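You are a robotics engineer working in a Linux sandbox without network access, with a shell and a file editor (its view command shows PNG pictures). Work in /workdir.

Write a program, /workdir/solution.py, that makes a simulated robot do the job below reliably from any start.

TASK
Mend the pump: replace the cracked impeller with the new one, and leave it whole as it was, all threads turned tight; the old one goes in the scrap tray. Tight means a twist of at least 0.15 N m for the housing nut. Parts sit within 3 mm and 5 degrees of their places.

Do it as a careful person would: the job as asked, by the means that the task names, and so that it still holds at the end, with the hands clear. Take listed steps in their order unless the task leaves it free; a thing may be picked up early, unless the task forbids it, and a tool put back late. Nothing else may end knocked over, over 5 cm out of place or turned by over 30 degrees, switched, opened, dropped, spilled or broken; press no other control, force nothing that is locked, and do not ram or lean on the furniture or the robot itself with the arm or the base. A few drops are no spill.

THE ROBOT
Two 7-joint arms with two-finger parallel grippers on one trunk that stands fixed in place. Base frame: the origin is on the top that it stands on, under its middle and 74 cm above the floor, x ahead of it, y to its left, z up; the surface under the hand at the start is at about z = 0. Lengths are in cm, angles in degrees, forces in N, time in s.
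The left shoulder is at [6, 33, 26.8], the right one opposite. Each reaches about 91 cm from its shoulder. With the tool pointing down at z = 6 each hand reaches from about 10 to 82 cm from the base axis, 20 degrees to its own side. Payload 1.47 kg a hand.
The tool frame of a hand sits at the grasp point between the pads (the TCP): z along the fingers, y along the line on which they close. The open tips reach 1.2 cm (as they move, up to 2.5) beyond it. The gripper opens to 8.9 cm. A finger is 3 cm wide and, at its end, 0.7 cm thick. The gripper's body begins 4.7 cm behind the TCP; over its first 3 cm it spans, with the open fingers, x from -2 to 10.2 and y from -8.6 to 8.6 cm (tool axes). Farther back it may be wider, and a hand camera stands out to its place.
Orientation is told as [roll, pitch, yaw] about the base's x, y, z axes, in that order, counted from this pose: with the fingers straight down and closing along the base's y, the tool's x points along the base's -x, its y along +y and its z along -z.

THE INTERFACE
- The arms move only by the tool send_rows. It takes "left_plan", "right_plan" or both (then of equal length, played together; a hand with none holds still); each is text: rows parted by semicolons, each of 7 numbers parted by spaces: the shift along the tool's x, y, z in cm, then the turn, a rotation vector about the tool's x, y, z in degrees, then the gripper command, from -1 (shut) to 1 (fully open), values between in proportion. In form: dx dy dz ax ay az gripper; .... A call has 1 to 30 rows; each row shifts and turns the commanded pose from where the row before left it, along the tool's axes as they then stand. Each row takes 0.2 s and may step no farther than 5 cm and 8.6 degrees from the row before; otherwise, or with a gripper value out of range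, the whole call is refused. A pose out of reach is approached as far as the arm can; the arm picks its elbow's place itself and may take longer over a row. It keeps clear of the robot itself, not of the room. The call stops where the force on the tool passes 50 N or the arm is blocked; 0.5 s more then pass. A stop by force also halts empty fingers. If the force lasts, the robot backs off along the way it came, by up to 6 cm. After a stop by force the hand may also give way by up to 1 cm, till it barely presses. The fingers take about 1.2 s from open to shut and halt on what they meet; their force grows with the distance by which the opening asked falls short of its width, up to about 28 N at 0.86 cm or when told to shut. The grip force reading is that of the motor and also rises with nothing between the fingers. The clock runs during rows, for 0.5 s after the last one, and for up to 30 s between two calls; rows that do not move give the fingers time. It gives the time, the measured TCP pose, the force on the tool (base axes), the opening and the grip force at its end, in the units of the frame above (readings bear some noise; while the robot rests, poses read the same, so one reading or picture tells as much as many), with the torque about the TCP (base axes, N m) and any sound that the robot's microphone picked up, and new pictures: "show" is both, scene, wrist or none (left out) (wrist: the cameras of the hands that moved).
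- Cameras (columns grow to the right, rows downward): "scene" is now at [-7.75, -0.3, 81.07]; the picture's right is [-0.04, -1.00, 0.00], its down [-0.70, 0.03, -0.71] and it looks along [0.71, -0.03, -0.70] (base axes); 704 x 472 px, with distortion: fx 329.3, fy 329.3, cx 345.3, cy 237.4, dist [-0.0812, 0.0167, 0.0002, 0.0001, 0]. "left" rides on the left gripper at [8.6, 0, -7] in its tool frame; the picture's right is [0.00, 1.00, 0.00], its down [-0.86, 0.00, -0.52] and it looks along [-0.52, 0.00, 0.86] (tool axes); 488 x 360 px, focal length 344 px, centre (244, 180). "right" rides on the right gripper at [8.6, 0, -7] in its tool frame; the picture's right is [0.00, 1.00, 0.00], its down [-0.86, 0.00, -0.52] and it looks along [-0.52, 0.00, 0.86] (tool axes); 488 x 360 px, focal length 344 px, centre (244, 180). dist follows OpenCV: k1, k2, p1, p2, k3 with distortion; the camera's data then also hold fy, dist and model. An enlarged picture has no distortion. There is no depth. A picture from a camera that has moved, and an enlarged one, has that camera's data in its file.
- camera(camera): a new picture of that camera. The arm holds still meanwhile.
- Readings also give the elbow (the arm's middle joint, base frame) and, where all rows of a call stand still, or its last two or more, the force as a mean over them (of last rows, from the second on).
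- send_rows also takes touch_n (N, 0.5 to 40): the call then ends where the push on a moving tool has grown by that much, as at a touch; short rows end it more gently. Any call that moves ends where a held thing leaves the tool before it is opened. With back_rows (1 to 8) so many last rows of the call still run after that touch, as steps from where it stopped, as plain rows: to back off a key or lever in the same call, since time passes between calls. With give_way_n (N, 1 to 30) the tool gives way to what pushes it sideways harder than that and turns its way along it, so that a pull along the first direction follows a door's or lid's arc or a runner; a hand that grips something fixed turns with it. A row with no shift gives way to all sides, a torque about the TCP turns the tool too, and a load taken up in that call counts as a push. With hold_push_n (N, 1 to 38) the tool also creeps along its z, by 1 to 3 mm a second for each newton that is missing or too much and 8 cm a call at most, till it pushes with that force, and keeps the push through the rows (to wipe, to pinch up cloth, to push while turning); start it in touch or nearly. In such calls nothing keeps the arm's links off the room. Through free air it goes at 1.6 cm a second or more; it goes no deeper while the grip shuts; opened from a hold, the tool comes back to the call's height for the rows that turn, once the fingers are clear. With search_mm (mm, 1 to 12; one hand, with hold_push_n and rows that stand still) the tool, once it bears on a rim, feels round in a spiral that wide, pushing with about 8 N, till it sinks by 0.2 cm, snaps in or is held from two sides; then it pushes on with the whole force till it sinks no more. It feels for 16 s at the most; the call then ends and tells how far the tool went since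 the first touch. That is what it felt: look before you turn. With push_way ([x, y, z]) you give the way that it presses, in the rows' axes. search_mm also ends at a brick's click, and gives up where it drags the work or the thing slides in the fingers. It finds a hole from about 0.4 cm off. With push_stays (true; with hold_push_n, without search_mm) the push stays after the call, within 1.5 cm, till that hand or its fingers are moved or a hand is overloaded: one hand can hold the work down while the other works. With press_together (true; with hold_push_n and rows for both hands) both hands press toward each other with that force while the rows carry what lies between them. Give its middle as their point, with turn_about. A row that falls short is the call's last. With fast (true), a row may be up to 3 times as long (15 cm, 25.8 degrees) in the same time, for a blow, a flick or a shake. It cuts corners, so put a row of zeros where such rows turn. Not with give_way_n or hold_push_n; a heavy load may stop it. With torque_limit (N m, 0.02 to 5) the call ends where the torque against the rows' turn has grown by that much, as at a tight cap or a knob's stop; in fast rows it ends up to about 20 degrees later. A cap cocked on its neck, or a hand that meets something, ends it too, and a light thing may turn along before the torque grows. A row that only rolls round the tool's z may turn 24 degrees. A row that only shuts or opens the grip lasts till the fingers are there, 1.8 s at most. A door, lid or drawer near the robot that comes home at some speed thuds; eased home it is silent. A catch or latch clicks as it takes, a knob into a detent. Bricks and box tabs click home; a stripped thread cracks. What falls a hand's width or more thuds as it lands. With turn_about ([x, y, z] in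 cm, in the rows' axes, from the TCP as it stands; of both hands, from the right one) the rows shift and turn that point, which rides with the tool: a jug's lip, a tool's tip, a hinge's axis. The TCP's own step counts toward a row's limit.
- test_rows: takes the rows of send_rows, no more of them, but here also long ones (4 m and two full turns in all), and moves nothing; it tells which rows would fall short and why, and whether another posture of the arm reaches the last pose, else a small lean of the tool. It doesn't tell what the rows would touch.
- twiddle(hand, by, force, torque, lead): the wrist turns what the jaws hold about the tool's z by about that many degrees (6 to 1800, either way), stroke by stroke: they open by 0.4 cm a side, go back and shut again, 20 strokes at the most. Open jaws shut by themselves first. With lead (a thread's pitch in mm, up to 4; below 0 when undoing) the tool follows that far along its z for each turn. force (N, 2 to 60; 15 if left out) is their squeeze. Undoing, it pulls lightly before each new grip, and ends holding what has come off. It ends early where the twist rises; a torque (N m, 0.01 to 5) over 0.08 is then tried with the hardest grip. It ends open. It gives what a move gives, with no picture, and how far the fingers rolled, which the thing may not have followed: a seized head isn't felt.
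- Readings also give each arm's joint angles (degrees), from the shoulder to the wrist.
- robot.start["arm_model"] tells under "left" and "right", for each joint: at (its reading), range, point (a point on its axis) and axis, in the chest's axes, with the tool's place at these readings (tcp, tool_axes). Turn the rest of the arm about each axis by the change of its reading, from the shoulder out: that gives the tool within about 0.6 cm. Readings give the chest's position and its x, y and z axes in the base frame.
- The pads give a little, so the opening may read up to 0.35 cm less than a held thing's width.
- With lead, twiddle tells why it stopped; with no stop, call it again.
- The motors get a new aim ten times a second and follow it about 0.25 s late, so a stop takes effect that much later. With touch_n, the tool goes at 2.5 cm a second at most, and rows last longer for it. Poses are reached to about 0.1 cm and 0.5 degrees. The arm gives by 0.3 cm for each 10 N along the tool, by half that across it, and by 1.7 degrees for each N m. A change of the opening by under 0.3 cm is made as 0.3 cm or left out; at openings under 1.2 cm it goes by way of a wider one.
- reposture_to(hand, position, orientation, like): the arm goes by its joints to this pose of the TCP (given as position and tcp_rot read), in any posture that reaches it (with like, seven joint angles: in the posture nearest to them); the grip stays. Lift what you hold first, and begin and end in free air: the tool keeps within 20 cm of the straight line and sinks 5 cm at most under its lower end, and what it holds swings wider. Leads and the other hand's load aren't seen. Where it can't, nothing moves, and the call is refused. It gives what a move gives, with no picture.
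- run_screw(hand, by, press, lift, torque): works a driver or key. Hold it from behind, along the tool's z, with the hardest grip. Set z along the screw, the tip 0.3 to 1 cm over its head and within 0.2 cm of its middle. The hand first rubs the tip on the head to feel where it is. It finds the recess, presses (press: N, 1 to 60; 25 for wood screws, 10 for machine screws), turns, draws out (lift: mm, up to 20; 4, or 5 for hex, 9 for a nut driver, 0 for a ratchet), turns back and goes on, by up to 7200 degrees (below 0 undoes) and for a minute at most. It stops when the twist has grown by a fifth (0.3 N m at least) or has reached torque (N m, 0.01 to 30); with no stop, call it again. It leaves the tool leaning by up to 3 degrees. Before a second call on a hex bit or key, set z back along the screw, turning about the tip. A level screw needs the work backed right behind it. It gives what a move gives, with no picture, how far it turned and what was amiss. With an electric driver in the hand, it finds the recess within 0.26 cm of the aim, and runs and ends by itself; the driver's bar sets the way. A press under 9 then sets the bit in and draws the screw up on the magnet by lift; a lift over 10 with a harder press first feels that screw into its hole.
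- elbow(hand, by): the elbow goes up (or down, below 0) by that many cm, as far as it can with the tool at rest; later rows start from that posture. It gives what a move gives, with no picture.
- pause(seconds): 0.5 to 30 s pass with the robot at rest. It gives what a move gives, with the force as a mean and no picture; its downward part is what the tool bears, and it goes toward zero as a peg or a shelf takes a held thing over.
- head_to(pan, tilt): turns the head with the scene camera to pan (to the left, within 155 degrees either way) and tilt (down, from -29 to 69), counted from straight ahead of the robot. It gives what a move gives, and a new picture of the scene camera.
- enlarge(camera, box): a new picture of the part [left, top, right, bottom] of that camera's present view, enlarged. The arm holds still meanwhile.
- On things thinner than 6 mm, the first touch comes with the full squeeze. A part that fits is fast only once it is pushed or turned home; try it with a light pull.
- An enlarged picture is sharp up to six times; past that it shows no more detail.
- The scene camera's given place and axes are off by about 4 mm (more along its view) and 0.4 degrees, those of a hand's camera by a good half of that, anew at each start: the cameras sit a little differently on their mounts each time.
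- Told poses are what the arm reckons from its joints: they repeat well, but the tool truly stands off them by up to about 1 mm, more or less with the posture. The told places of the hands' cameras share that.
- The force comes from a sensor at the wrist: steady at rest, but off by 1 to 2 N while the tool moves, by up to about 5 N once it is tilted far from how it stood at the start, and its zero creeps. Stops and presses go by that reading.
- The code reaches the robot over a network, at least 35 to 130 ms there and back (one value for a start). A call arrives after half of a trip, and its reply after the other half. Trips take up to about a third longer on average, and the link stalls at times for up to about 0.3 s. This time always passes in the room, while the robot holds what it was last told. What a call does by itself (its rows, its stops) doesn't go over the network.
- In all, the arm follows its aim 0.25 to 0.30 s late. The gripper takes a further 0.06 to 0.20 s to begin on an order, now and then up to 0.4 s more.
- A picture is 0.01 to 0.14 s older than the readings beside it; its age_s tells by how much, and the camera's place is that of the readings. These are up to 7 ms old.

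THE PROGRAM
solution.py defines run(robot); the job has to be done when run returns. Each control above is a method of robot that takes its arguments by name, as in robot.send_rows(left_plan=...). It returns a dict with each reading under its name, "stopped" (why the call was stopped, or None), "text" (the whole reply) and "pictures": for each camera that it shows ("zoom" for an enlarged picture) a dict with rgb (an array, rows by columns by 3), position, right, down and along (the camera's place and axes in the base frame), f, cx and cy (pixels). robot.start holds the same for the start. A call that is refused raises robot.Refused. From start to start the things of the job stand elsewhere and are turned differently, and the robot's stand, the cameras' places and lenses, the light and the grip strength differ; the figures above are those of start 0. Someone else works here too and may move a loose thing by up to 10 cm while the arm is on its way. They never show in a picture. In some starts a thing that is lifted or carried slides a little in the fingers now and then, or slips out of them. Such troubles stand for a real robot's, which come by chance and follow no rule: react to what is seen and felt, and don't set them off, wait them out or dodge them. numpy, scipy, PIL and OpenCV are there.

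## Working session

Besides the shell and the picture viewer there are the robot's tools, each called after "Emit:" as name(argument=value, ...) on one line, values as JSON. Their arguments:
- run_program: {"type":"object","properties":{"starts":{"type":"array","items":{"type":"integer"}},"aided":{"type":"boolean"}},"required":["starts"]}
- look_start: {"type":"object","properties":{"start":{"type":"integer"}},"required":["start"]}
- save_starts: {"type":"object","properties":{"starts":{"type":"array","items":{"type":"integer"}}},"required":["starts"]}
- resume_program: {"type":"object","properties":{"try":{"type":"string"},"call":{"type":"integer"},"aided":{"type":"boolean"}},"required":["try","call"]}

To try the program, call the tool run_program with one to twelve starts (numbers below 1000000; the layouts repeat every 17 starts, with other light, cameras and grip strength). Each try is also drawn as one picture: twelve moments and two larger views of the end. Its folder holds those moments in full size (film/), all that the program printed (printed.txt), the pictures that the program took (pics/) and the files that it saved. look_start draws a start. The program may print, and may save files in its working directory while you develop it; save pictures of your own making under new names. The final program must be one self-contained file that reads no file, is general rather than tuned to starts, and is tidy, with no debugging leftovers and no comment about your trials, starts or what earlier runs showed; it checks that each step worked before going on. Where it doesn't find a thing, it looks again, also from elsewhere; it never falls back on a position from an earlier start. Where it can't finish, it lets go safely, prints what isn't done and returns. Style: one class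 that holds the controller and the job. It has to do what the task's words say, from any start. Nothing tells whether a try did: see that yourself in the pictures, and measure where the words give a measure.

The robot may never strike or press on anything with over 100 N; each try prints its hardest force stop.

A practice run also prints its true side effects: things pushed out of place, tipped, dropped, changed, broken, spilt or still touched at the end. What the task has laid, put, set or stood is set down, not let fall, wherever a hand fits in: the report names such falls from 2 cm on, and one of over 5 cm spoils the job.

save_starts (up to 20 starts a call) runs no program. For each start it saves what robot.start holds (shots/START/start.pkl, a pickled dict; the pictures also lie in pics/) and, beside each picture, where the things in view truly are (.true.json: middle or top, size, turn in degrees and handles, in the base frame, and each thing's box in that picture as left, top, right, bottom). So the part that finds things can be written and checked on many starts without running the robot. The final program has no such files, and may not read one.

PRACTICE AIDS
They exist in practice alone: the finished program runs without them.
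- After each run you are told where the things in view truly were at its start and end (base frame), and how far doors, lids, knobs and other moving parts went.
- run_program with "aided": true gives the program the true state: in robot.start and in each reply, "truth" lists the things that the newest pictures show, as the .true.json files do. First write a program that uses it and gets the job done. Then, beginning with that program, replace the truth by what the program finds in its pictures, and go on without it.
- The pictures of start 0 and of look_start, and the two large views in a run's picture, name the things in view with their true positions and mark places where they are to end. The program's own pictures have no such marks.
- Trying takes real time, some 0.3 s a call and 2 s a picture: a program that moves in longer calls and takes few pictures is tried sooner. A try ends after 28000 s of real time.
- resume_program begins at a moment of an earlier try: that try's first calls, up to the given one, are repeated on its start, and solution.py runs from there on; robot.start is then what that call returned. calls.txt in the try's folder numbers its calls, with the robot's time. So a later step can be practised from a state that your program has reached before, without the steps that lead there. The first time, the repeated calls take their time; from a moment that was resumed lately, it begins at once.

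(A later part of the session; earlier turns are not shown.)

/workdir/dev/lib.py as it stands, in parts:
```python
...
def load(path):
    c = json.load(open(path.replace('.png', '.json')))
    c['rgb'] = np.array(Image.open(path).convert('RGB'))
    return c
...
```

```bash
cd /workdir && sed -n 290,530p src/job.py; cat dev/build.py dev/shim.py; cat dev/lib.py dev/mont.py
```

```text
                             for yaw in range(0, 360, 30) for by in (0, 10, 20, 30)], name))

    def see_lying(self, name, guess, radius):
        """Measures a loose part near the guess; tells whether it is there."""
        part = kind(name)
        view = self.look(backed(guess, part['height'] / 2)[:3], part['radius'] + radius + .5)
        pose, quality = self.match(view, name, guess, radius)
        if 'impeller' in name:
            leans = [guess[4:]] + [*(17 * heading(np.arange(0, 360, 60)))] * (quality < .85)
            pose, quality = max((self.match(view, name, pose_at(guess, guess[2], guess[3], lean), radius, free=ALL)
                                 for lean in leans), key=lambda found: found[1])
        if quality > .7:
            self.lying[name] = pose
        return quality > .7

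    def find(self, name):
        """Finds a loose part with the nearer hand: where it was, else wherever its colour shows."""
        def places():
            if name in self.lying:
                yield self.lying.pop(name)
            self.survey()
            yield from self.sightings(self.scene, name)[:3]

        for place in places():
            self.use(min(SIDE, key=lambda hand: (hand != self.worker) * 3 + strain(
                hand, pose_at(place, 10, middle_yaw(hand, place)))))
            guess = pose_at(place, self.ground_at(place))
            self.opening[self.hand] = 8.9
            self.hover(name, guess)
            if self.see_lying(name, guess, 3):
                return
        raise LookupError('the %s is not in sight' % name)

    # ---- taking and putting

    def close_on(self, name, goal, pose):
        """Lowers the open hand round the part, which has that pose, and grips it."""
        clear = self.move(backed(goal, .3), 1.5, touch_n=6) and self.move(goal, .3, touch_n=6)
        if not clear or abs(self.grip(0) - kind(name)['width']) > .35:
            self.grip(kind(name)['opening'])
            self.move(backed(goal, 5))
            raise LookupError('the fingers missed the %s' % name)
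        self.held, self.grasp = name, compose(inverse(self.measured(self.hand)), pose)
        self.grasp[1] = 0

    def pick_up(self, name):
        self.find(name)
        part, pose = kind(name), self.lying[name]
        grips = [compose(pose, pose_at((0, 0), part['grip'], yaw)) for yaw in range(0, 360, part['period'] or 20)]
        goal = self.choose([leaned(self.hand, grip, by, backed(pose, part['height'] / 2)[:3])
                            for grip in grips for by in (0, 10, 20)], name)
        self.opening[self.hand] = part['opening']
        self.go(backed(goal, 5))
        if not self.see_lying(name, pose, 1) or apart(self.lying[name], pose) > 1:
            raise LookupError('the %s has been moved' % name)
        goal += np.r_[self.lying[name][:3] - pose[:3], 0, 0, 0]
        self.go(backed(goal, 3))
        self.close_on(name, goal, self.lying[name])
        del self.lying[name]
        self.move(raised(goal, 3), 1)

    def let_go(self, opening):
        name, self.held = self.held, None
        pose = compose(self.measured(self.hand), self.grasp)
        self.grip(opening)
        self.move(backed(self.aim[self.hand], 4), 1.5)
        return pose

    def set_down(self, places):
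        """Stands the held part on the best of the places that the hand can reach."""
        name, part = self.held, kind(self.held)
        self.see_held()
        holds = [compose(pose_at(place, place[2], yaw), inverse(self.grasp))
                 for place in places for yaw in range(0, 360, 30)]
        goal = self.choose([raised(leaned(self.hand, hold, by, compose(hold, self.grasp)[:3]),
                                   part['radius'] * np.sin(np.radians(by)))
                            for hold in holds for by in ((0, 10, 20, 30) if 'impeller' in name else (0,))], name)
        self.go(raised(goal, 2.5))
        if not self.move(raised(goal, .5), .5, touch_n=2.5) or self.move(raised(goal, -1.2), .1, touch_n=2):
            if abs(self.aim[self.hand][2] - goal[2]) > 1:
                self.move(raised(goal, 4))
                raise LookupError('the place for the %s is not as it was seen' % name)
        self.lying[name] = self.let_go(part['width'] + 1.3)

    def set_aside(self):
        self.set_down(self.free_spots(self.held)[:3])

    # ---- taking the pump apart

    def reach_for_fitted(self, name, yaw, opening):
        """Grips a part where it sits on the pump."""
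        self.opening[self.hand] = opening
        self.see_pump(yaw)
        seat = self.seat_pose(name)
        goal = pose_at(seat, seat[2] + kind(name)['grip'], yaw)
        self.go(raised(goal, 3.5))
        self.close_on(name, goal, seat)

    def pump_yaw(self, period):
        """The hand's easiest yaw that lines up with the pump's, give or take whole periods."""
        pump, middle = self.lying['pump'], middle_yaw(self.hand, self.lying['pump'])
        return nearest(pump[3], np.clip(self.aim[self.hand][3], middle - 150 + period / 2,
                                        middle + 150 - period / 2), period)

    def regrip(self, by, rise):
        """Opens the fingers round a nut, turns them back and grips it anew."""
        name, self.held = self.held, None
        self.grip(3.2)
        start = self.aim[self.hand]
        self.roll(by)
        self.move(raised(self.aim[self.hand], rise))
        self.held = name
        self.grip(0)

    def unscrew(self, name):
        self.use(self.worker)
        self.reach_for_fitted(name, middle_yaw(self.hand, self.seat_pose(name)) - STROKE / 2, 3.4)
        for stroke in range(1, 13):
            self.roll(STROKE)
            start = self.aim[self.hand]
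            if stroke >= 7 and self.move(raised(start, 1.2), .15, touch_n=6):
                self.fitted.remove(name)
                return
            self.move(start)
            self.regrip(-STROKE, PITCH * STROKE / 360)
        raise RuntimeError('the %s does not come off' % name)

    def lift_housing(self):
        self.use(self.worker)
        self.reach_for_fitted('housing', self.pump_yaw(120), kind('housing')['opening'])
        if not self.move(raised(self.aim[self.hand], 3), .4, touch_n=15):
            raise RuntimeError('the housing does not come off')
        self.fitted.remove('housing')

    def pull_impeller(self):
        self.use(self.worker)
        self.reach_for_fitted('old impeller', self.pump_yaw(180), 6.4)
        for _ in range(10):
            self.move(raised(self.aim[self.hand], .4), .2)
        self.fitted.remove('old impeller')

    def scrap(self):
        tray = self.lying['tray']
        self.set_down([tray[:3] + .4 * UP])

    # ---- putting it together

    def offer_up(self, yaw, entry):
        """Brings the held part in line over its seat, with its foot at that height over it."""
        name = self.held
        self.see_pump(yaw)
        for height in (entry + 1.2, entry):
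            self.see_held()
            target = raised(self.seat_pose(name), height)
            target[3] = nearest(target[3], yaw + self.grasp[3], 120) if name == 'housing' else yaw + self.grasp[3]
            goal = wound(self.hand, compose(target, inverse(self.grasp)))
            self.go(goal)
        return goal

    def foot_height(self):
        """How high the held part's foot is over its seat."""
        return compose(self.measured(self.hand), self.grasp)[2] - self.seat_pose(self.held)[2]

    def fetch(self, name):
        self.pick_up(name)
        if self.hand != self.worker or tilt(self.grasp) > 5:
            self.set_aside()
            self.pick_up(name)

    def fit_impeller(self):
        name = 'new impeller'
        self.fetch(name)
        goal = self.offer_up(self.pump_yaw(180), 2.5)
        self.move(raised(goal, -2.5), .1, touch_n=4)
        if self.foot_height() > 1.7:
            raise RuntimeError('the impeller misses the shaft')
        for _ in range(10):
            self.move(raised(self.aim[self.hand], -.3), .15)
            if self.reading('wrist_force')[2] > 38:
                break
        self.fitted.add(name)
        self.let_go(6.4)

    def fit_housing(self):
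        self.fetch('housing')
        goal = self.offer_up(self.pump_yaw(120), 2.8)
        self.move(raised(goal, -3.3), .1, touch_n=4)
        if self.foot_height() > .3:
            raise RuntimeError('the housing does not go home')
        self.fitted.add('housing')
        self.let_go(4.4)

    def screw_on(self, name):
        self.fetch(name)
        goal = self.offer_up(middle_yaw(self.hand, self.seat_pose(name)) + STROKE / 2, 1.7)
        self.move(raised(goal, -1.7), .1, touch_n=2)
        if self.foot_height() > .9:
            raise RuntimeError('the nut misses the stud')
        for stroke in range(5):
            self.roll(-STROKE)
            self.regrip(STROKE, -PITCH * STROKE / 360)
        self.held = None
        self.fitted.add(name)
        for _ in range(3):
            roll = self.reading('joint angles')[6]
            reply = self.call('twiddle', hand=self.hand, by=900, lead=1, force=20, torque=.25)
            self.aim[self.hand] = self.measured(
                self.hand, self.aim[self.hand][3] + SIDE[self.hand] * (self.reading('joint angles')[6] - roll))
            if reply['stopped']:
                break
        self.grip(3.4)
        self.move(raised(self.aim[self.hand], 4))

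    def get_ready(self):
        for hand in SIDE:
            self.hand = hand
            self.park()
        self.survey()
        self.spot_from_head('pump')
        self.spot_from_head('tray')
        for place in self.sightings(self.scene, 'new impeller')[:1]:
            self.lying['new impeller'] = pose_at(place, self.ground_at(place))
        self.worker = min(SIDE, key=lambda hand: max(
            abs(apart(self.lying[name], shoulder(hand)) - 48) for name in ('pump', 'tray')))
        self.use(self.worker)

    def steps(self):
        return [(self.get_ready,)] + [step for nut in NUTS for step in ((self.unscrew, nut), (self.set_aside,))] \
            + [(self.lift_housing,), (self.set_aside,), (self.pull_impeller,), (self.scrap,),
               (self.fit_impeller,), (self.fit_housing,)] + [(self.screw_on, nut) for nut in NUTS] + [(self.park,)]

    def mend(self):
        for step, *arguments in self.steps():
            step(*arguments)


def run(robot):
    PumpMender(robot).mend()
import sys, base64, zlib, argparse
p = argparse.ArgumentParser(); p.add_argument('--final', action='store_true'); p.add_argument('--ck'); p.add_argument('--first', type=int, default=0); p.add_argument('--last', type=int, default=99); p.add_argument('--extra'); p.add_argument('--watch', default='')
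a = p.parse_args()
s = ''.join(open(f'/workdir/src/{f}.py').read() for f in ('geo', 'shapes', 'vision', 'job'))
if not a.final:
    s += '\nRESUME = %r\nFIRST, LAST = %d, %d\nWATCH = %r\n' % (base64.b64encode(zlib.compress(open(a.ck, 'rb').read())).decode() if a.ck else None, a.first, a.last, a.watch.split())
    s += open('/workdir/dev/shim.py').read()
    if a.extra: s += open(a.extra).read()
compile(s, 'solution.py', 'exec')
open('/workdir/solution.py', 'w').write(s)


# ================= development shim (not part of the final program)
import pickle, traceback, os, time
np.set_printoptions(precision=2, suppress=True, linewidth=200)
_log = open('log.txt', 'w'); _n = [0]; _pic = [0]
def L(*a):
    _log.write(' '.join(str(np.round(x, 3)) if isinstance(x, (float, np.floating)) else str(x) for x in a) + '\n'); _log.flush()
class Spy:
    def __init__(s, robot): s.r = robot; s.start = robot.start; s.Refused = robot.Refused; s.m = None; s.truth = robot.start.get('truth')
    def __getattr__(s, name):
        def f(**k):
            r = getattr(s.r, name)(**k); _n[0] += 1
            if r.get('truth'): s.truth = r['truth']
            if name in ('enlarge', 'camera'): return r
            h = k.get('hand') or ('left' if 'left_plan' in k else 'right')
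            skip = ('left_', 'right_', 'chest', 'head', 'clock', 'right joints', 'left joints')
            extra = [l[:230] for l in r['text'].split('\n') if l and not l.startswith(skip)]
            if name == 'test_rows':
                if 'short' in r['text']: L('   test', extra)
                return r
            o = {a: b for a, b in k.items() if 'plan' not in a and a != 'hand'}
            L('  ', _n[0], name[:4], r['clock'], h[0], r[h+'_position'], r[h+'_tcp_rot'], 'F', r[h+'_wrist_force'], 'Tz', r[h+'_wrist_torque'][2], 'w', r[h+'_width'], 'j7', r[h+'_joint angles'][6], o or '', extra or '')
            return r
        return f
def _wrap(name, show=False):
    f = getattr(PumpMender, name)
    def g(self, *a, **k):
        L('>', name, *[x for x in a if isinstance(x, (str, float, int))])
        r = f(self, *a, **k)
        if name == 'see_held': L('    grasp', self.grasp)
        if name == 'calibrate': L('    mount', self.mount[self.hand])
        if name == 'foot_height': L('    foot', float(r))
        if name == 'choose': L('    goal', r, 'cost', float(self.cost(r, a[1])))
        if name in ('offer_up',): L('    off', self.measured(self.hand) - self.aim[self.hand])
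        return r
    setattr(PumpMender, name, g)
for _name in vars(PumpMender).copy():
    if _name in 'see_held calibrate foot_height choose offer_up see_pump find pick_up set_down let_go survey'.split() + WATCH: _wrap(_name)
_match = PumpMender.match
def _m(self, view, name, guess, radius, *a, **k):
    t = time.time(); pose, q = _match(self, view, name, guess, radius, *a, **k)
    _pic[0] += 1
    L('    match', _pic[0], name, 'r', radius, pose, 'q %.2f' % q, 'moved', pose[:3]-guess[:3], '%.1fs' % (time.time()-t))
    keep = {a: b for a, b in view.items() if a not in ('image', 'rgb')}
    keep['jpg'] = cv2.imencode('.jpg', view['rgb'], [1, 97])[1]
    with open('fits.pkl', 'ab') as f: pickle.dump(dict(n=_pic[0], view=keep, name=name, shape=self.shape_of(name), guess=guess, pose=pose, q=q, radius=radius, grasp=self.grasp, held=self.held, hand=self.measured(self.hand) if self.hand else None), f)
    return pose, q
PumpMender.match = _m
def _save(m, k):
    d = {a: b for a, b in vars(m).items() if a not in ('robot', 'state', 'scene', 'grid')}
    d['lens'] = {h: ({a: b for a, b in v.items() if a not in ('image', 'rgb')}, p) for h, (v, p) in m.lens.items()}
    for a in ('board_room', 'free_room'):
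        if d[a] is not None: d[a] = np.packbits(d[a] > 0)
    pickle.dump(d, open('ck%02d.pkl' % k, 'wb'))
def run(robot):
    spy = Spy(robot)
    if RESUME:
        import base64, zlib
        m = PumpMender.__new__(PumpMender); vars(m).update(pickle.loads(zlib.decompress(base64.b64decode(RESUME))))
        m.robot, m.state, m.grid, m.scene = spy, dict(robot.start), ground(MAP_MIDDLE, BOARD_TOP, MAP_HALF, CELL), None
        for v, _ in m.lens.values(): v['rgb'] = np.zeros((360, 488, 3), np.uint8)
        n = len(m.grid)
        for a in ('board_room', 'free_room'): setattr(m, a, room_within(np.unpackbits(getattr(m, a))[:n*n].reshape(n, n)))
    else:
        m = PumpMender(spy)
    try:
        DRIVE(m)
    except Exception as e:
        L('EXC', traceback.format_exc()); print('EXC', repr(e), traceback.format_exc()[-300:] if not isinstance(e, (RuntimeError, LookupError)) or isinstance(e, (KeyError, IndexError)) else '')
    print('end', m.state['clock'])
def DRIVE(m):
    for k, (step, *a) in enumerate(m.steps()):
        if k < FIRST: continue
        if k > LAST: break
        L('== step', k, step.__name__, *a, 'call', _n[0], 'clock', m.state['clock']); _save(m, k)
        step(*a)
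import json, glob, time, sys, os
from PIL import Image
for _f in ('geo', 'shapes', 'vision'):
    exec(compile(open(f'/workdir/src/{_f}.py').read(), f'/workdir/src/{_f}.py', 'exec'))
np.set_printoptions(precision=3, suppress=True, linewidth=160)
def load(path):
    c = json.load(open(path.replace('.png', '.json')))
    c['rgb'] = np.array(Image.open(path).convert('RGB'))
    return c
def draw(view, shape, pose, k=2, img=None, colour=(255, 0, 255)):
    im = cv2.resize(view['rgb'], None, fx=k, fy=k, interpolation=cv2.INTER_CUBIC) if img is None else img
    p, _ = seen_edges(view, shape, pose)
    for u, v in project(view, p @ axes(pose).T + pose[:3]) * k:
        cv2.circle(im, (int((u-.5)*8), int((v-.5)*8)), 7, colour, -1, cv2.LINE_AA, 3)
    return im
def sheet(ims, cols, out='/tmp/m.png'):
    h = max(i.shape[0] for i in ims); w = max(i.shape[1] for i in ims)
    S = np.zeros((h*((len(ims)+cols-1)//cols), w*cols, 3), np.uint8)
    for n, i in enumerate(ims): S[h*(n//cols):h*(n//cols)+i.shape[0], w*(n % cols):w*(n % cols)+i.shape[1]] = i
    Image.fromarray(S).save(out)
def audit(cases, names=None):
    """cases: (view, shape, pose). Per prism and rim: radial and height offsets of the picture's edges."""
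    acc = {}
    for v, S, p in cases:
        m = edge_marks(v, S, p, .12)
        if m is None: continue
        pts, px, ac, w = m
        R = axes(p); f = lambda q: ((project(v, q @ R.T + p[:3]) - px)*ac).sum(1)
        r0 = f(pts)
        for k, (o, b, t) in enumerate(S):
            side = np.roll(o, -1, 0)-o; L = np.linalg.norm(side, axis=1); n = side[:, ::-1]*[1, -1]/L[:, None]
            d = pts[:, :2] @ n.T - (n*o).sum(1); on = np.abs(d.max(1)) < 1e-4
            N = np.c_[n[d.argmax(1)], np.zeros(len(pts))]
            for tag, sel in (('top', np.abs(pts[:, 2]-t+.01) < 1e-4), ('bot', (np.abs(pts[:, 2]-b-.01) < 1e-4) & (t > b)), ('sil', (pts[:, 2] > b+.02) & (pts[:, 2] < t-.02))):
                i = on & sel
                if i.any(): acc.setdefault((names[k] if names else k, tag), []).append(np.c_[r0, (f(pts+.01*N)-r0)*100, (f(pts+[0, 0, .01])-r0)*100, w][i])
    for key, a in acc.items():
        a = np.vstack(a); x = np.zeros(2)
        for _ in range(10):
            w = a[:, 3]/(1+((a[:, 0]+a[:, 1:3] @ x)/.03)**2)
            x = -np.linalg.solve(a[:, 1:3].T*w @ a[:, 1:3]+np.eye(2)*.05, a[:, 1:3].T @ (w*a[:, 0]))
        print(key, len(a), 'dr %.3f dz %.3f' % tuple(x), 'inl %.2f w %.2f' % (np.mean((np.abs(a[:, 0]+a[:, 1:3] @ x) < .04) & (a[:, 3] > 0)), a[:, 3].mean()))
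import sys
from PIL import Image, ImageDraw
# usage: mont.py out cols scale files...
out, cols, sc = sys.argv[1], int(sys.argv[2]), float(sys.argv[3])
fs = sys.argv[4:]
ims = [Image.open(f).convert('RGB') for f in fs]
ims = [m.resize((int(m.width*sc), int(m.height*sc)), Image.LANCZOS) for m in ims]
w = max(m.width for m in ims); h = max(m.height for m in ims)
W = Image.new('RGB', (w*cols, h*((len(ims)+cols-1)//cols)))
d = ImageDraw.Draw(W)
for i, m in enumerate(ims):
    W.paste(m, (w*(i % cols), h*(i//cols)))
    d.text((w*(i % cols)+3, h*(i//cols)+3), '/'.join(fs[i].split('/')[-3::2]), fill=(255, 255, 0))
W.save(out)
```

View /workdir/start0/pics/000_scene.png

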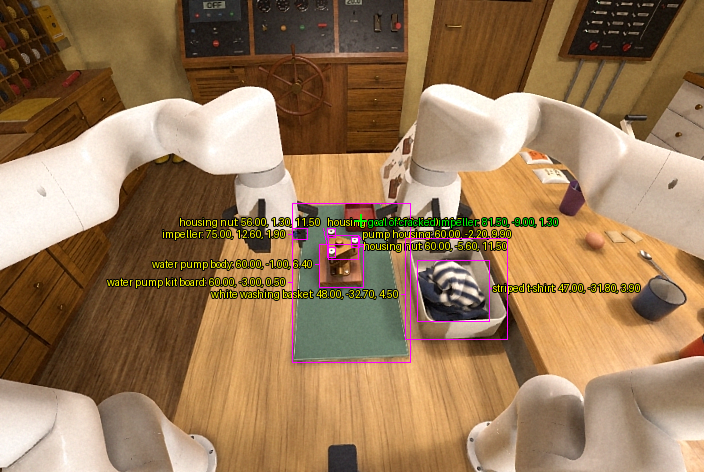

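```bash
cd /workdir && ls runs/012_start0 | head -30; awk '/== step 7/,0' runs/012_start0/log.txt | cut -c1-260 | head -150
```

```text
calls.txt
ck00.pkl
ck01.pkl
ck02.pkl
ck03.pkl
ck04.pkl
ck05.pkl
ck06.pkl
ck07.pkl
ck08.pkl
ck09.pkl
ck10.pkl
ck11.pkl
film
film.png
fits.pkl
log.txt
pics
printed.txt
solution.py
== step 7 lift_housing call 193 clock 344.4
> see_pump -89.956
   194 send 348.0 r [59.99, -4.17, 22.02] [0.2, 0.1, -90.1] F [-0.3, 0.0, 0.2] Tz 0.01 w 4.39 j7 -56.2  
    match 13 pump r 2 [ 59.94  -0.99   0.9  -89.93   0.     0.  ] q 0.89 moved [-0.05  0.01  0.  ] 0.2s
   196 send 349.9 r [59.89, -1.12, 17.03] [0.2, 0.1, -90.1] F [-0.2, -0.1, -0.2] Tz 0.0 w 4.39 j7 -52.8  
   197 send 351.9 r [59.91, -1.1, 13.83] [0.2, 0.1, -90.1] F [0.0, -0.1, 0.1] Tz 0.0 w 4.39 j7 -52.3 {'touch_n': 6} 
   198 send 352.9 r [59.98, -1.12, 13.51] [0.2, 0.1, -90.1] F [-0.2, 0.1, 0.1] Tz 0.0 w 4.39 j7 -52.3 {'touch_n': 6} 
   199 send 354.5 r [59.98, -1.11, 13.52] [0.3, 0.1, -90.1] F [-0.4, -0.1, 0.3] Tz 0.0 w 2.16 j7 -52.3  
   200 send 356.7 r [59.94, -1.07, 16.52] [0.2, 0.1, -90.1] F [-0.1, -0.2, -2.9] Tz 0.0 w 2.16 j7 -52.8 {'touch_n': 15} 
== step 8 set_aside call 200 clock 356.7
> set_down
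> see_held
    match 14 housing r 0.8 [ 59.93  -1.04  10.54 -90.04   0.18   0.2 ] q 0.95 moved [-0.03 -0.09  0.04] 0.1s
    grasp [-0.02 -0.03 -5.98  0.06 -0.4   0.08]
> choose housing
    goal [ 35.99  -3.01   6.88 -90.06  -0.08  -0.4 ] cost 0.041
   203 send 361.2 r [35.91, -2.99, 9.42] [0.2, 0.1, -90.1] F [-0.2, 0.1, -2.5] Tz 0.0 w 2.16 j7 -42.6  
   204 send 362.6 r [35.97, -3.02, 7.39] [0.2, 0.1, -90.1] F [-0.4, -0.1, -2.4] Tz 0.01 w 2.16 j7 -40.9 {'touch_n': 2.5} 
   205 send 364.6 r [35.97, -3.04, 6.91] [0.2, 0.1, -90.1] F [-0.3, 0.1, -2.7] Tz 0.0 w 2.16 j7 -40.4 {'touch_n': 2} ["stopped in row 7 (right hand): the force on the tool changed by as much as was asked; the commanded pose now lies on the row's line, as far a
> let_go 3.45
   206 send 365.9 r [35.98, -3.03, 6.92] [0.2, 0.1, -90.1] F [-0.3, 0.0, 0.0] Tz 0.0 w 3.41 j7 -40.4  
   207 send 367.1 r [35.93, -2.99, 10.93] [0.2, 0.1, -90.1] F [-0.2, -0.3, -0.1] Tz 0.0 w 3.41 j7 -43.8  
== step 9 pull_impeller call 207 clock 367.1
> see_pump -89.929
   208 send 370.1 r [59.9, -4.03, 22.11] [0.2, 0.1, -90.1] F [-0.2, -0.1, 0.1] Tz 0.0 w 6.4 j7 -56.1  
    match 15 pump r 2 [ 59.94  -0.99   0.9  -89.99   0.     0.  ] q 0.78 moved [-0. -0.  0.] 0.2s
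   210 send 372.2 r [59.91, -1.11, 13.76] [0.2, 0.1, -90.1] F [0.0, -0.2, 0.0] Tz 0.0 w 6.4 j7 -52.4  
   211 send 374.1 r [59.93, -1.06, 10.57] [0.2, 0.1, -90.1] F [-0.3, 0.0, 0.0] Tz 0.0 w 6.4 j7 -51.8 {'touch_n': 6} 
   212 send 375.1 r [59.92, -1.07, 10.24] [0.2, 0.1, -90.1] F [-0.2, -0.2, -0.1] Tz -0.01 w 6.4 j7 -51.8 {'touch_n': 6} 
   213 send 377.1 r [59.96, -1.07, 10.27] [0.3, 0.2, -90.1] F [-0.6, -0.4, 0.8] Tz 0.04 w 4.97 j7 -51.8  
   214 send 378.3 r [59.96, -1.07, 10.28] [0.3, 0.2, -90.1] F [2.2, 1.5, -4.7] Tz -0.01 w 4.97 j7 -51.8  
   215 send 379.5 r [59.96, -1.08, 10.28] [0.3, 0.2, -90.1] F [5.9, 3.8, -11.4] Tz -0.01 w 4.97 j7 -51.8  
   216 send 380.8 r [59.77, -1.2, 10.29] [-0.1, 0.0, -90.1] F [3.8, 2.2, -14.8] Tz -0.01 w 4.97 j7 -51.8  
   217 send 382.0 r [59.7, -1.27, 10.7] [-0.2, -0.2, -90.1] F [-0.4, -1.5, -19.3] Tz 0.0 w 4.97 j7 -51.9  
   218 send 383.2 r [59.72, -1.19, 11.13] [-0.2, -0.2, -90.1] F [-0.8, -2.7, -18.7] Tz 0.0 w 4.97 j7 -51.9  
   219 send 384.4 r [59.71, -1.21, 11.49] [-0.2, -0.2, -90.1] F [0.0, -2.9, -19.0] Tz -0.01 w 4.97 j7 -52.0  
   220 send 386.5 r [59.94, -1.13, 12.89] [0.3, 0.2, -90.1] F [-0.2, 0.1, -0.4] Tz 0.0 w 4.97 j7 -52.2  
   221 send 388.5 r [59.91, -1.04, 13.33] [0.3, 0.2, -90.1] F [-0.1, -0.3, -0.6] Tz 0.0 w 4.97 j7 -52.2  
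   222 send 389.7 r [59.95, -1.05, 13.72] [0.3, 0.2, -90.1] F [-0.3, -0.1, -0.5] Tz 0.0 w 4.97 j7 -52.3  
   223 send 390.9 r [59.92, -1.07, 14.13] [0.3, 0.2, -90.1] F [-0.1, 0.0, -0.5] Tz 0.0 w 4.97 j7 -52.3  
== step 10 scrap call 223 clock 390.9
> set_down
> see_held
    match 16 old impeller r 0.8 [ 59.91  -1.1   11.36 -89.93   0.11  -0.1 ] q 0.99 moved [-0.02 -0.11 -0.  ] 0.2s
    grasp [ 0.04 -0.02 -2.77  0.17 -0.21 -0.09]
> choose old impeller
    goal [  81.04   -9.39    4.97 -150.22    8.86  -28.8 ] cost 3.404
   226 send 395.5 r [81.04, -9.55, 7.45] [7.5, 29.4, -148.3] F [0.0, -0.2, -0.4] Tz 0.01 w 4.97 j7 -8.1  
   227 send 396.9 r [81.06, -9.53, 5.53] [7.5, 29.4, -148.3] F [0.1, -0.1, -0.3] Tz 0.01 w 4.97 j7 -7.9 {'touch_n': 2.5} 
   228 send 399.3 r [81.04, -9.52, 4.91] [7.5, 29.4, -148.3] F [0.3, 0.1, 0.6] Tz 0.0 w 4.97 j7 -7.9 {'touch_n': 2} ["stopped in row 9 (right hand): the force on the tool changed by as much as was asked; the commanded pose now lies on the row's line, as far al
> let_go 6.15
   229 send 400.5 r [81.03, -9.52, 4.9] [7.5, 29.4, -148.3] F [0.2, -0.1, 0.0] Tz 0.02 w 6.16 j7 -7.9  
   230 send 401.7 r [79.11, -10.1, 8.26] [7.5, 29.4, -148.3] F [0.0, -0.3, -0.3] Tz 0.03 w 6.16 j7 -7.6  
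== step 11 fit_impeller call 230 clock 401.7
> pick_up new impeller
> find new impeller
   231 send 407.5 r [25.17, -55.91, 32.81] [-0.1, -0.3, 142.4] F [-0.2, 0.1, 0.2] Tz 0.0 w 6.16 j7 -0.1  
> calibrate
   233 send 413.2 l [57.54, -1.43, 22.97] [0.0, 0.1, 102.8] F [-0.3, 0.0, 0.2] Tz 0.04 w 8.89 j7 -46.1  
    match 17 pump r 3 [ 59.56  -1.21   0.9  -89.82   0.     0.  ] q 0.65 moved [-0.38 -0.21  0.  ] 0.2s
   236 send 417.1 l [62.05, -0.54, 19.94] [0.1, -0.1, 13.1] F [0.2, -0.1, -0.1] Tz 0.03 w 8.89 j7 -133.6  
    match 18 pump r 3 [ 59.59  -1.04   0.9  -90.34   0.     0.  ] q 0.72 moved [0.03 0.16 0.  ] 0.2s
   239 send 423.3 l [59.02, 1.48, 22.89] [0.1, 0.1, -167.1] F [-0.2, -0.1, 0.1] Tz 0.02 w 8.89 j7 36.3  
    match 19 pump r 3 [ 59.81  -1.28   0.9  -88.89   0.     0.  ] q 0.74 moved [ 0.22 -0.24  0.  ] 0.2s
   242 send 427.2 l [60.34, -3.58, 19.88] [-0.1, 0.0, -77.2] F [-0.2, 0.0, 0.0] Tz 0.04 w 8.89 j7 124.4  
    match 20 pump r 3 [ 59.88  -1.01   0.9  -90.83   0.     0.  ] q 0.71 moved [0.07 0.27 0.  ] 0.2s
    mount [-0.09 -0.02  0.24  0.02 -0.15  0.02]
> choose new impeller
    goal [ 72.87  13.07  14.77 270.    -2.86  -9.58] cost 1.0
   245 send 430.3 l [72.89, 13.21, 14.62] [9.3, -2.6, -90.2] F [0.1, 0.1, 0.6] Tz 0.03 w 8.89 j7 92.6  
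    match 21 new impeller r 3 [ 74.98  12.78   0.   -10.59   0.     0.  ] q 0.63 moved [-0.38  0.45  0.  ] 0.1s
    match 22 new impeller r 3 [ 74.75  12.78   0.51 -10.24  -5.95   5.57] q 0.70 moved [-0.62  0.45  0.51] 0.1s
    match 23 new impeller r 3 [74.98 13.47  0.76  8.16 16.8   0.38] q 0.58 moved [-0.38  1.14  0.76] 0.1s
    match 24 new impeller r 3 [ 74.64  12.77  -0.15 -11.31   0.67   9.67] q 0.65 moved [-0.73  0.44 -0.15] 0.1s
    match 25 new impeller r 3 [ 74.78  12.56   0.24 -10.31  -8.07   5.9 ] q 0.73 moved [-0.59  0.23  0.24] 0.1s
    match 26 new impeller r 3 [ 74.98  12.36   0.76  -9.05 -17.99   0.01] q 0.97 moved [-0.39  0.03  0.76] 0.1s
    match 27 new impeller r 3 [ 75.46  12.59   0.84 -16.85 -12.5  -13.13] q 0.66 moved [0.09 0.27 0.84] 0.1s
    match 28 new impeller r 3 [ 75.57  12.77   0.12  -5.1   -1.7  -12.45] q 0.60 moved [0.2  0.45 0.12] 0.1s
> choose new impeller
    goal [ 74.74  13.25   3.24 304.42 -20.83  -9.26] cost 2.28
   248 send 434.6 l [73.96, 15.12, 7.66] [-4.6, -22.3, -54.8] F [-0.2, 0.8, 0.3] Tz 0.03 w 6.6 j7 106.2  
    match 29 new impeller r 1 [ 75.    12.37   0.76  -8.98 -17.99   0.01] q 1.00 moved [0.02 0.02 0.  ] 0.2s
    match 30 new impeller r 1 [ 75.    12.37   0.76  -8.97 -18.06  -0.03] q 1.00 moved [ 0.02  0.01 -0.  ] 0.2s
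   250 send 436.2 l [74.28, 14.46, 5.8] [-4.6, -22.3, -54.8] F [-0.1, 0.6, 0.4] Tz 0.03 w 6.6 j7 105.6  
   251 send 437.9 l [74.71, 13.48, 3.3] [-4.6, -22.3, -54.8] F [-0.4, 0.7, 0.6] Tz 0.05 w 6.6 j7 105.9 {'touch_n': 6} 
   252 send 438.9 l [74.7, 13.33, 3.08] [-4.6, -22.3, -54.8] F [-0.5, 0.6, 0.3] Tz 0.05 w 6.6 j7 105.9 {'touch_n': 6} 
   253 send 440.9 l [74.69, 13.31, 3.3] [-4.7, -22.2, -54.7] F [-2.3, 0.5, 4.8] Tz 0.02 w 5.07 j7 106.3  
   254 send 442.3 l [74.77, 13.35, 6.1] [-4.4, -22.2, -54.8] F [-0.3, 0.3, 0.1] Tz 0.05 w 5.07 j7 107.8  
> set_down
> see_held
    match 31 new impeller r 0.8 [ 75.04  12.37   3.58  -9.23 -17.38  -0.16] q 1.00 moved [-0.11 -0.08  0.02] 0.1s
    grasp [  -0.07   -0.14   -2.71 -312.23   -5.44    7.66]
> choose new impeller
    goal [ 37.81   7.04   4.05 102.27   0.01  -0.81] cost 0.081
   257 send 449.4 l [37.53, 7.21, 19.97] [-0.5, 0.1, 102.4] F [-0.3, 0.0, -0.2] Tz 0.02 w 5.07 j7 -34.5  
   258 send 451.4 l [37.76, 7.22, 6.5] [-0.5, 0.1, 102.3] F [-0.4, 0.1, -0.2] Tz 0.02 w 5.07 j7 -40.2  
   259 send 452.8 l [37.78, 7.18, 4.47] [-0.5, 0.1, 102.4] F [-0.1, 0.0, -0.1] Tz 0.03 w 5.07 j7 -41.8 {'touch_n': 2.5} 
   260 send 454.7 l [37.8, 7.18, 4.05] [-0.5, 0.1, 102.4] F [0.0, -0.1, -0.4] Tz 0.03 w 5.07 j7 -42.2 {'touch_n': 2} ["stopped in row 7 (left hand): the force on the tool changed by as much as was asked; the commanded pose now lies on the row's line, as far al
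> let_go 6.15
   261 send 455.9 l [37.8, 7.18, 4.05] [-0.5, 0.1, 102.4] F [-0.2, 0.0, -0.2] Tz 0.03 w 6.16 j7 -42.2  
   262 send 457.1 l [37.72, 7.16, 8.08] [-0.6, 0.2, 102.4] F [-0.2, 0.0, 0.1] Tz 0.02 w 6.16 j7 -38.9  
> pick_up new impeller
> find new impeller
   263 send 462.5 l [25.3, 56.01, 32.83] [0.2, 0.0, -168.8] F [-0.5, 0.2, 0.0] Tz 0.03 w 6.16 j7 -8.4  
> choose new impeller
    goal [  37.98    7.14   15.9  -210.      0.      0.  ] cost 0.0
   265 send 469.6 r [37.82, 7.32, 16.06] [-0.1, -0.2, 149.9] F [-0.4, 0.1, 0.0] Tz 0.0 w 8.84 j7 88.8  
    match 32 new impeller r 3 [37.86  7.03  0.9  13.57  0.    0.  ] q 0.99 moved [-0.12 -0.11  0.  ] 0.1s
    match 33 new impeller r 3 [37.83  7.06  0.86 13.48  0.7   0.22] q 0.99 moved [-0.14 -0.08 -0.04] 0.1s
> choose new impeller
    goal [  37.84    7.03    3.51 -211.52    0.7     0.22] cost 0.073
   268 send 471.4 r [37.69, 7.21, 8.61] [-0.6, -0.9, 148.3] F [0.0, -0.1, -0.1] Tz 0.0 w 6.55 j7 93.4  
    match 34 new impeller r 1 [37.8   7.1   0.86 13.5   0.7   0.22] q 1.00 moved [-0.03  0.04  0.  ] 0.1s
    match 35 new impeller r 1 [37.82  7.08  0.91 13.55  0.49  0.31] q 1.00 moved [-0.01  0.02  0.05] 0.1s
   270 send 472.9 r [37.7, 7.22, 6.7] [-0.6, -0.9, 148.3] F [-0.3, -0.2, 0.2] Tz 0.0 w 6.55 j7 94.6  
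   271 send 474.6 r [37.65, 7.26, 4.0] [-0.6, -0.9, 148.3] F [-0.2, 0.2, 0.0] Tz 0.0 w 6.55 j7 97.2 {'touch_n': 6} 
   272 send 475.4 r [37.64, 7.28, 3.68] [-0.6, -0.9, 148.3] F [-0.1, 0.2, 0.0] Tz 0.01 w 6.55 j7 97.4 {'touch_n': 6} 
   273 send 477.4 r [37.64, 7.27, 3.7] [-0.6, -0.9, 148.3] F [0.1, 0.3, -0.2] Tz 0.0 w 4.97 j7 97.4  
   274 send 478.8 r [37.65, 7.25, 6.74] [-0.6, -0.9, 148.3] F [-0.1, 0.0, 0.0] Tz -0.01 w 4.97 j7 95.3  
> offer_up -269.823 2.5
> see_pump -269.823
   275 send 482.9 r [59.58, 1.99, 22.09] [0.2, -0.5, 90.0] F [-0.2, 0.2, -0.1] Tz 0.01 w 4.97 j7 129.2  
    match 36 pump r 2 [ 59.65  -1.22   0.9  -89.89   0.     0.  ] q 0.72 moved [-0.06 -0.05  0.  ] 0.2s
> see_held
    match 37 new impeller r 0.8 [ 59.53   1.72  19.27 -44.61  -0.38   0.91] q 0.98 moved [-0.04  0.   -0.03] 0.1s
    grasp [ -0.3    0.04  -2.81 225.38   0.71   0.88]
   278 send 485.3 r [59.51, -0.87, 14.06] [-0.4, -1.0, 90.1] F [-0.3, -0.2, -0.5] Tz -0.01 w 4.97 j7 127.5  
> see_held
    match 38 new impeller r 0.8 [ 59.49  -1.09  11.26 -44.57   0.29   0.21] q 0.99 moved [-0.01  0.03  0.02] 0.1s
    grasp [ -0.27   0.04  -2.8  225.33   0.6    0.71]
   280 send 486.7 r [59.46, -0.84, 12.82] [-0.4, -1.0, 90.1] F [0.1, -0.2, -0.3] Tz 0.0 w 4.97 j7 127.6  
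    off [-0.2   0.14  0.02 -0.08  0.28  0.2 ]
   281 send 489.0 r [59.49, -0.85, 12.31] [-0.4, -1.0, 90.1] F [-0.4, -0.1, 0.7] Tz 0.0 w 4.97 j7 127.7 {'touch_n': 4} ["stopped in row 9 (right hand): the force on the tool changed by as much as was asked; the commanded pose now lies on the row's line, as far
> foot_height
    foot 2.01
EXC Traceback (most recent call last):
  File "solution.py", line 1064, in run
    DRIVE(m)
    ~~~~~^^^
  File "solution.py", line 1073, in DRIVE
    step(*a)
    ~~~~^^^^
  File "solution.py", line 930, in fit_impeller
    raise RuntimeError('the impeller misses the shaft')
RuntimeError: the impeller misses the shaft
```

```bash
cd /workdir && cat runs/012_start3/log.txt | cut -c1-330 | tail -40; ls shots; cat shots/9/pics/000_scene.true.json | head -c 2500
```

```text
== step 0 get_ready call 0 clock 0.0
   1 send 5.6 l [25.3, 55.99, 33.01] [0.0, 0.2, 101.3] F [0.0, 0.2, 0.2] Tz 0.0 w 8.88 j7 -108.0  
   2 send 7.7 r [25.23, -55.97, 32.96] [0.2, 0.0, -9.9] F [-0.1, 0.2, 0.1] Tz -0.01 w 8.88 j7 134.2  
> survey
    match 1 pump r 7 [ 25.52 -19.76   0.9    0.45   0.     0.  ] q 0.65 moved [-0.49  0.12  0.  ] 1.3s
    match 2 tray r 7 [ 30.21  -2.26   0.9  -84.78   0.     0.  ] q 0.58 moved [-0.77  0.06  0.  ] 0.2s
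> calibrate
   test ['left hand would fall short: row 22, 23, 24 (row 22: the arm would meet the other arm; short by 3.0 cm and 0.0 degrees; no clear posture reaches the last pose from here; it does with the tool turned by [-14.0, 6.0, 0.0] degrees abo']
   8 send 16.2 l [23.12, -18.73, 20.03] [-0.1, -0.1, 155.0] F [0.0, 0.0, 0.2] Tz 0.0 w 8.88 j7 55.7  
   9 send 17.1 l [23.15, -18.72, 20.05] [0.0, -0.1, 155.0] F [0.1, 0.0, 0.1] Tz -0.01 w 8.88 j7 55.6  
    match 3 pump r 3 [ 26.13 -19.82   0.9    1.49   0.     0.  ] q 0.66 moved [ 0.62 -0.06  0.  ] 0.3s
   test ['left hand would fall short: row 3, 4, 5, 6, 7, 8, 9, 10, 11, 12, 13, 14, 15, 16, 17, 18, 19, 20, 21, 22, 23, 24 (row 3: the arm would meet the other arm; short by 0.2 cm and 6.0 degrees; another posture of the arm reaches the last']
   13 send 21.2 l [25.05, -22.07, 20.03] [-0.2, 0.0, -114.7] F [0.0, 0.2, -0.1] Tz 0.0 w 8.88 j7 142.4  
    match 4 pump r 3 [ 25.91 -19.82   0.9   -0.76   0.     0.  ] q 0.73 moved [-0.22  0.    0.  ] 0.3s
    mount [ 0.15 -0.04  0.33 -0.01 -0.07 -0.06]
== step 1 unscrew first nut call 14 clock 21.2
> see_pump -30.064
   15 send 28.9 l [27.67, -21.59, 21.85] [0.0, 0.2, 35.0] F [0.1, 0.2, 0.1] Tz 0.0 w 3.4 j7 -57.9  ['left hand out of reach, approached as far as the arm can: row 28 (row 28: the arm would meet the other arm; short by 0.1 cm and 8.0 degrees)']
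EXC Traceback (most recent call last):
  File "solution.py", line 1064, in run
    DRIVE(m)
    ~~~~~^^^
  File "solution.py", line 1073, in DRIVE
    step(*a)
    ~~~~^^^^
  File "solution.py", line 871, in unscrew
    self.reach_for_fitted(name, middle_yaw(self.hand, self.seat_pose(name)) - STROKE / 2, 3.4)
    ~~~~~~~~~~~~~~~~~~~~~^^^^^^^^^^^^^^^^^^^^^^^^^^^^^^^^^^^^^^^^^^^^^^^^^^^^^^^^^^^^^^^^^^^^^
  File "solution.py", line 847, in reach_for_fitted
    self.see_pump(yaw)
    ~~~~~~~~~~~~~^^^^^
  File "solution.py", line 1026, in g
    r = f(self, *a, **k)
  File "solution.py", line 733, in see_pump
    self.go(pose_at(pump[:2] + 3 * heading(yaw), height, yaw))
    ~~~~~~~^^^^^^^^^^^^^^^^^^^^^^^^^^^^^^^^^^^^^^^^^^^^^^^^^^^
  File "solution.py", line 551, in go
    raise LookupError('the %s hand did not get through' % self.hand)
LookupError: the left hand did not get through

0
1
10
11
12
13
14
15
16
2
3
4
5
6
7
8
9
{"time_s": 0.0, "things": [{"name": "impeller", "centre": [26.0, 14.8, 2.0], "size": [5.0, 5.0, 2.2], "yaw": 132.0, "tilt": 0, "foot_top_z": [0.9, 3.1], "box": [263, 253, 289, 278]}, {"name": "pump housing", "centre": [32.2, -5.0, 9.9], "size": [9.8, 8.7, 4.8], "yaw": -90.0, "tilt": 0, "foot_top_z": [7.5, 12.3], "box": [346, 203, 395, 244]}, {"name": "housing nut", "centre": [35.6, -5.0, 11.5], "size": [2.3, 2.3, 1.9], "yaw": -90.0, "tilt": 0, "foot_top_z": [10.6, 12.5], "box": [364, 194, 376, 206]}, {"name": "housing nut", "centre": [28.7, -1.0, 11.5], "size": [2.3, 2.3, 1.9], "yaw": -90.0, "tilt": 0, "foot_top_z": [10.6, 12.5], "box": [345, 224, 357, 237]}, {"name": "housing nut", "centre": [28.7, -9.0, 11.5], "size": [2.3, 2.3, 1.9], "yaw": -90.0, "tilt": 0, "foot_top_z": [10.6, 12.5], "box": [386, 223, 399, 237]}, {"name": "scrap tray", "top": [39.0, 16.5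, 1.3], "size": [12.4, 10.4], "yaw": -90.0}, {"name": "water pump leaflet", "centre": [60.0, 21.0, 13.3], "size": [42.0, 19.3, 26.5], "yaw": -92.0, "tilt": 0, "foot_top_z": [0.0, 26.5], "box": [141, 44, 344, 179]}, {"name": "scrap tray", "centre": [39.0, 16.5, 2.3], "size": [13.0, 11.0, 2.8], "yaw": -90.0, "tilt": 0, "foot_top_z": [0.9, 3.7], "box": [240, 189, 302, 237]}, {"name": "water pump body", "centre": [31.0, -5.0, 6.4], "size": [16.0, 13.0, 10.9], "yaw": -90.0, "tilt": 0, "foot_top_z": [0.9, 11.8], "box": [332, 214, 409, 273]}, {"name": "water pump kit board", "centre": [33.0, -5.0, 0.5], "size": [62.0, 30.0, 0.9], "yaw": -90.0, "tilt": 0, "foot_top_z": [0.0, 0.9], "box": [221, 180, 520, 306]}, {"name": "striped t-shirt", "centre": [61.8, -18.0, 3.9], "corners": [[52.5, -11.2, 1.4], [58.0, -26.5, 1.4], [72.7, -24.8, 0.8], [64.7, -8.0, 1.0]], "top_z": 13.1, "own_corners": [[69.9, -18.5, 0.6], [62.3, -20.3, 0.5], [60.2, -8.2, 0.5], [67.9, -25.3, 0.7]], "lies_open": 0.17, "neck": [52.8, -12.7, 0.5], "box": [370, 98, 450, 146]}, {"name": "white washing basket", "centre": [62.7, -17.0, 4.5], "size": [29.0, 21.5, 9.0], "yaw": -90.0, "tilt": 0, "foot_top_z": [0.0, 9.0], "box": [352, 83, 479, 171]}]}
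```

```bash
cd /workdir && ls runs/012_start3/film runs/012_start0/film; python3 - <<'E'
import json,glob
for s in range(17):
    d=json.load(open(f'shots/{s}/pics/000_scene.true.json'))
    print(s, [(t['name'][:12], t.get('centre'), t.get('tilt')) for t in d['things'] if t['name'] in ('impeller','water pump body') or (t['name']=='scrap tray' and 'centre' in t)])
E
```

```text
runs/012_start0/film:
00_0s.png
01_25s.png
02_47s.png
03_74s.png
04_95s.png
05_120s.png
06_153s.png
07_196s.png
08_244s.png
09_320s.png
10_399s.png
11_489s.png

runs/012_start3/film:
00_0s.png
01_6s.png
02_6s.png
03_8s.png
04_8s.png
05_16s.png
06_16s.png
07_21s.png
08_21s.png
09_29s.png
10_29s.png
11_29s.png
0 [('impeller', [75.0, 12.6, 1.9], 19), ('water pump b', [60.0, -1.0, 6.4], 0)]
1 [('impeller', [73.8, 11.4, 2.0], 0), ('water pump b', [60.0, -1.0, 6.4], 0)]
2 [('impeller', [7.3, 13.4, 1.1], 0), ('scrap tray', [34.0, 21.5, 2.3], 0), ('water pump b', [26.0, 0.0, 6.4], 0)]
3 [('impeller', [18.7, -7.6, 2.0], 0), ('scrap tray', [30.8, -2.4, 2.3], 0), ('water pump b', [26.0, -20.0, 6.4], 0)]
4 [('impeller', [75.5, 13.1, 1.7], 16), ('water pump b', [60.0, -1.0, 6.4], 0)]
5 [('impeller', [15.3, 15.0, 1.1], 0), ('water pump b', [31.0, 0.0, 6.4], 0), ('scrap tray', [39.0, 21.5, 2.3], 0)]
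6 [('impeller', [11.8, -10.8, 1.7], 15), ('scrap tray', [25.7, -1.8, 2.3], 0), ('water pump b', [26.0, -20.0, 6.4], 0)]
7 [('impeller', [13.6, 6.1, 2.0], 0), ('water pump b', [26.0, -5.0, 6.4], 0), ('scrap tray', [34.0, 16.5, 2.3], 0)]
8 [('impeller', [69.6, 11.6, 2.0], 0), ('water pump b', [60.0, -1.0, 6.4], 0)]
9 [('impeller', [26.0, 14.8, 2.0], 0), ('scrap tray', [39.0, 16.5, 2.3], 0), ('water pump b', [31.0, -5.0, 6.4], 0)]
10 [('impeller', [16.1, -3.9, 1.6], 12), ('water pump b', [31.0, -15.0, 6.4], 0), ('scrap tray', [35.4, 3.2, 2.3], 0)]
11 [('impeller', [69.4, 13.9, 1.6], 13), ('water pump b', [60.0, -1.0, 6.4], 0)]
12 [('impeller', [26.6, 11.8, 2.0], 0), ('water pump b', [31.0, -5.0, 6.4], 0), ('scrap tray', [39.0, 16.5, 2.3], 0)]
13 [('impeller', [12.7, 6.5, 1.1], 0), ('scrap tray', [39.0, 11.5, 2.3], 0), ('water pump b', [31.0, -10.0, 6.4], 0)]
14 [('impeller', [9.4, 0.4, 1.1], 0), ('scrap tray', [29.9, 8.5, 2.3], 0), ('water pump b', [26.0, -10.0, 6.4], 0)]
15 [('impeller', [74.8, 12.5, 1.9], 21), ('water pump b', [60.0, -1.0, 6.4], 0)]
16 [('impeller', [22.3, -1.0, 2.0], 0), ('scrap tray', [34.0, 6.5, 2.3], 0), ('water pump b', [26.0, -15.0, 6.4], 0)]
```

View /workdir/runs/012_start3/film.png

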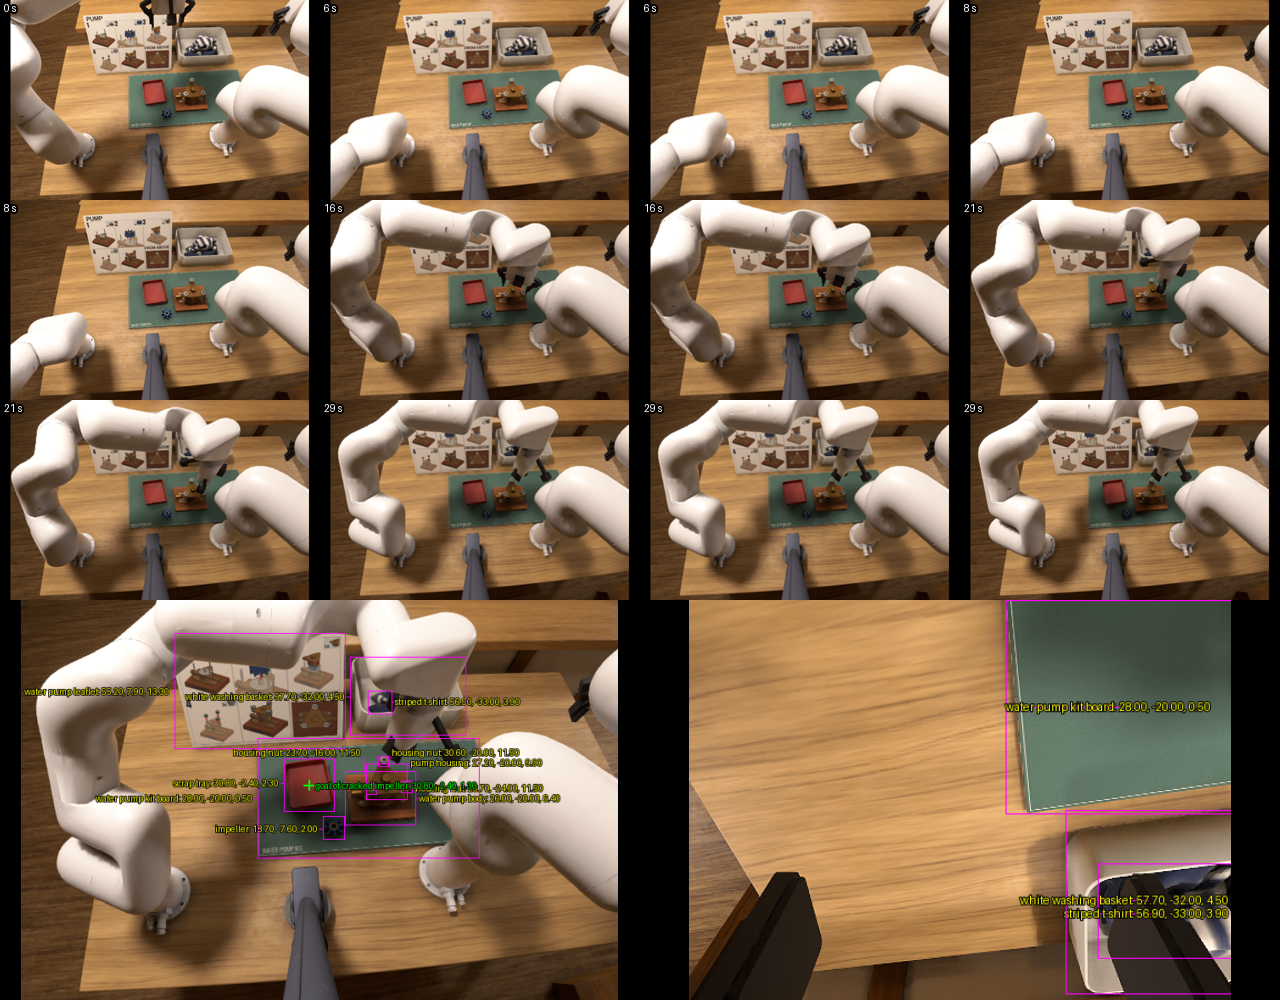

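```bash
cd /workdir && ls runs/012_start0/pics | grep png | tr '\n' ' '; python3 dev/mont.py /tmp/m.png 3 1 runs/012_start0/pics/*{195,201,209,224,267,276}_zoom.png 2>&1 | tail -1
```

```text
000_left.png 000_right.png 000_scene.png 004_scene.png 005_zoom.png 006_zoom.png 010_zoom.png 013_zoom.png 017_zoom.png 020_zoom.png 023_zoom.png 089_zoom.png 100_zoom.png 158_zoom.png 169_zoom.png 224_zoom.png 233_zoom.png 240_zoom.png 248_zoom.png 264_zoom.png 275_zoom.png 278_zoom.png 282_zoom.png 285_zoom.png 288_zoom.png 291_zoom.png 297_zoom.png 309_zoom.png 312_zoom.png 320_zoom.png 321_zoom.png 323_zoom.png FileNotFoundError: [Errno 2] No such file or directory: 'runs/012_start0/pics/*195_zoom.png'
```

```bash
cd /workdir && python3 dev/mont.py /tmp/m.png 3 1 runs/012_start0/pics/{233,240,248,264,312,323}_zoom.png
```

```text
(no output)
```

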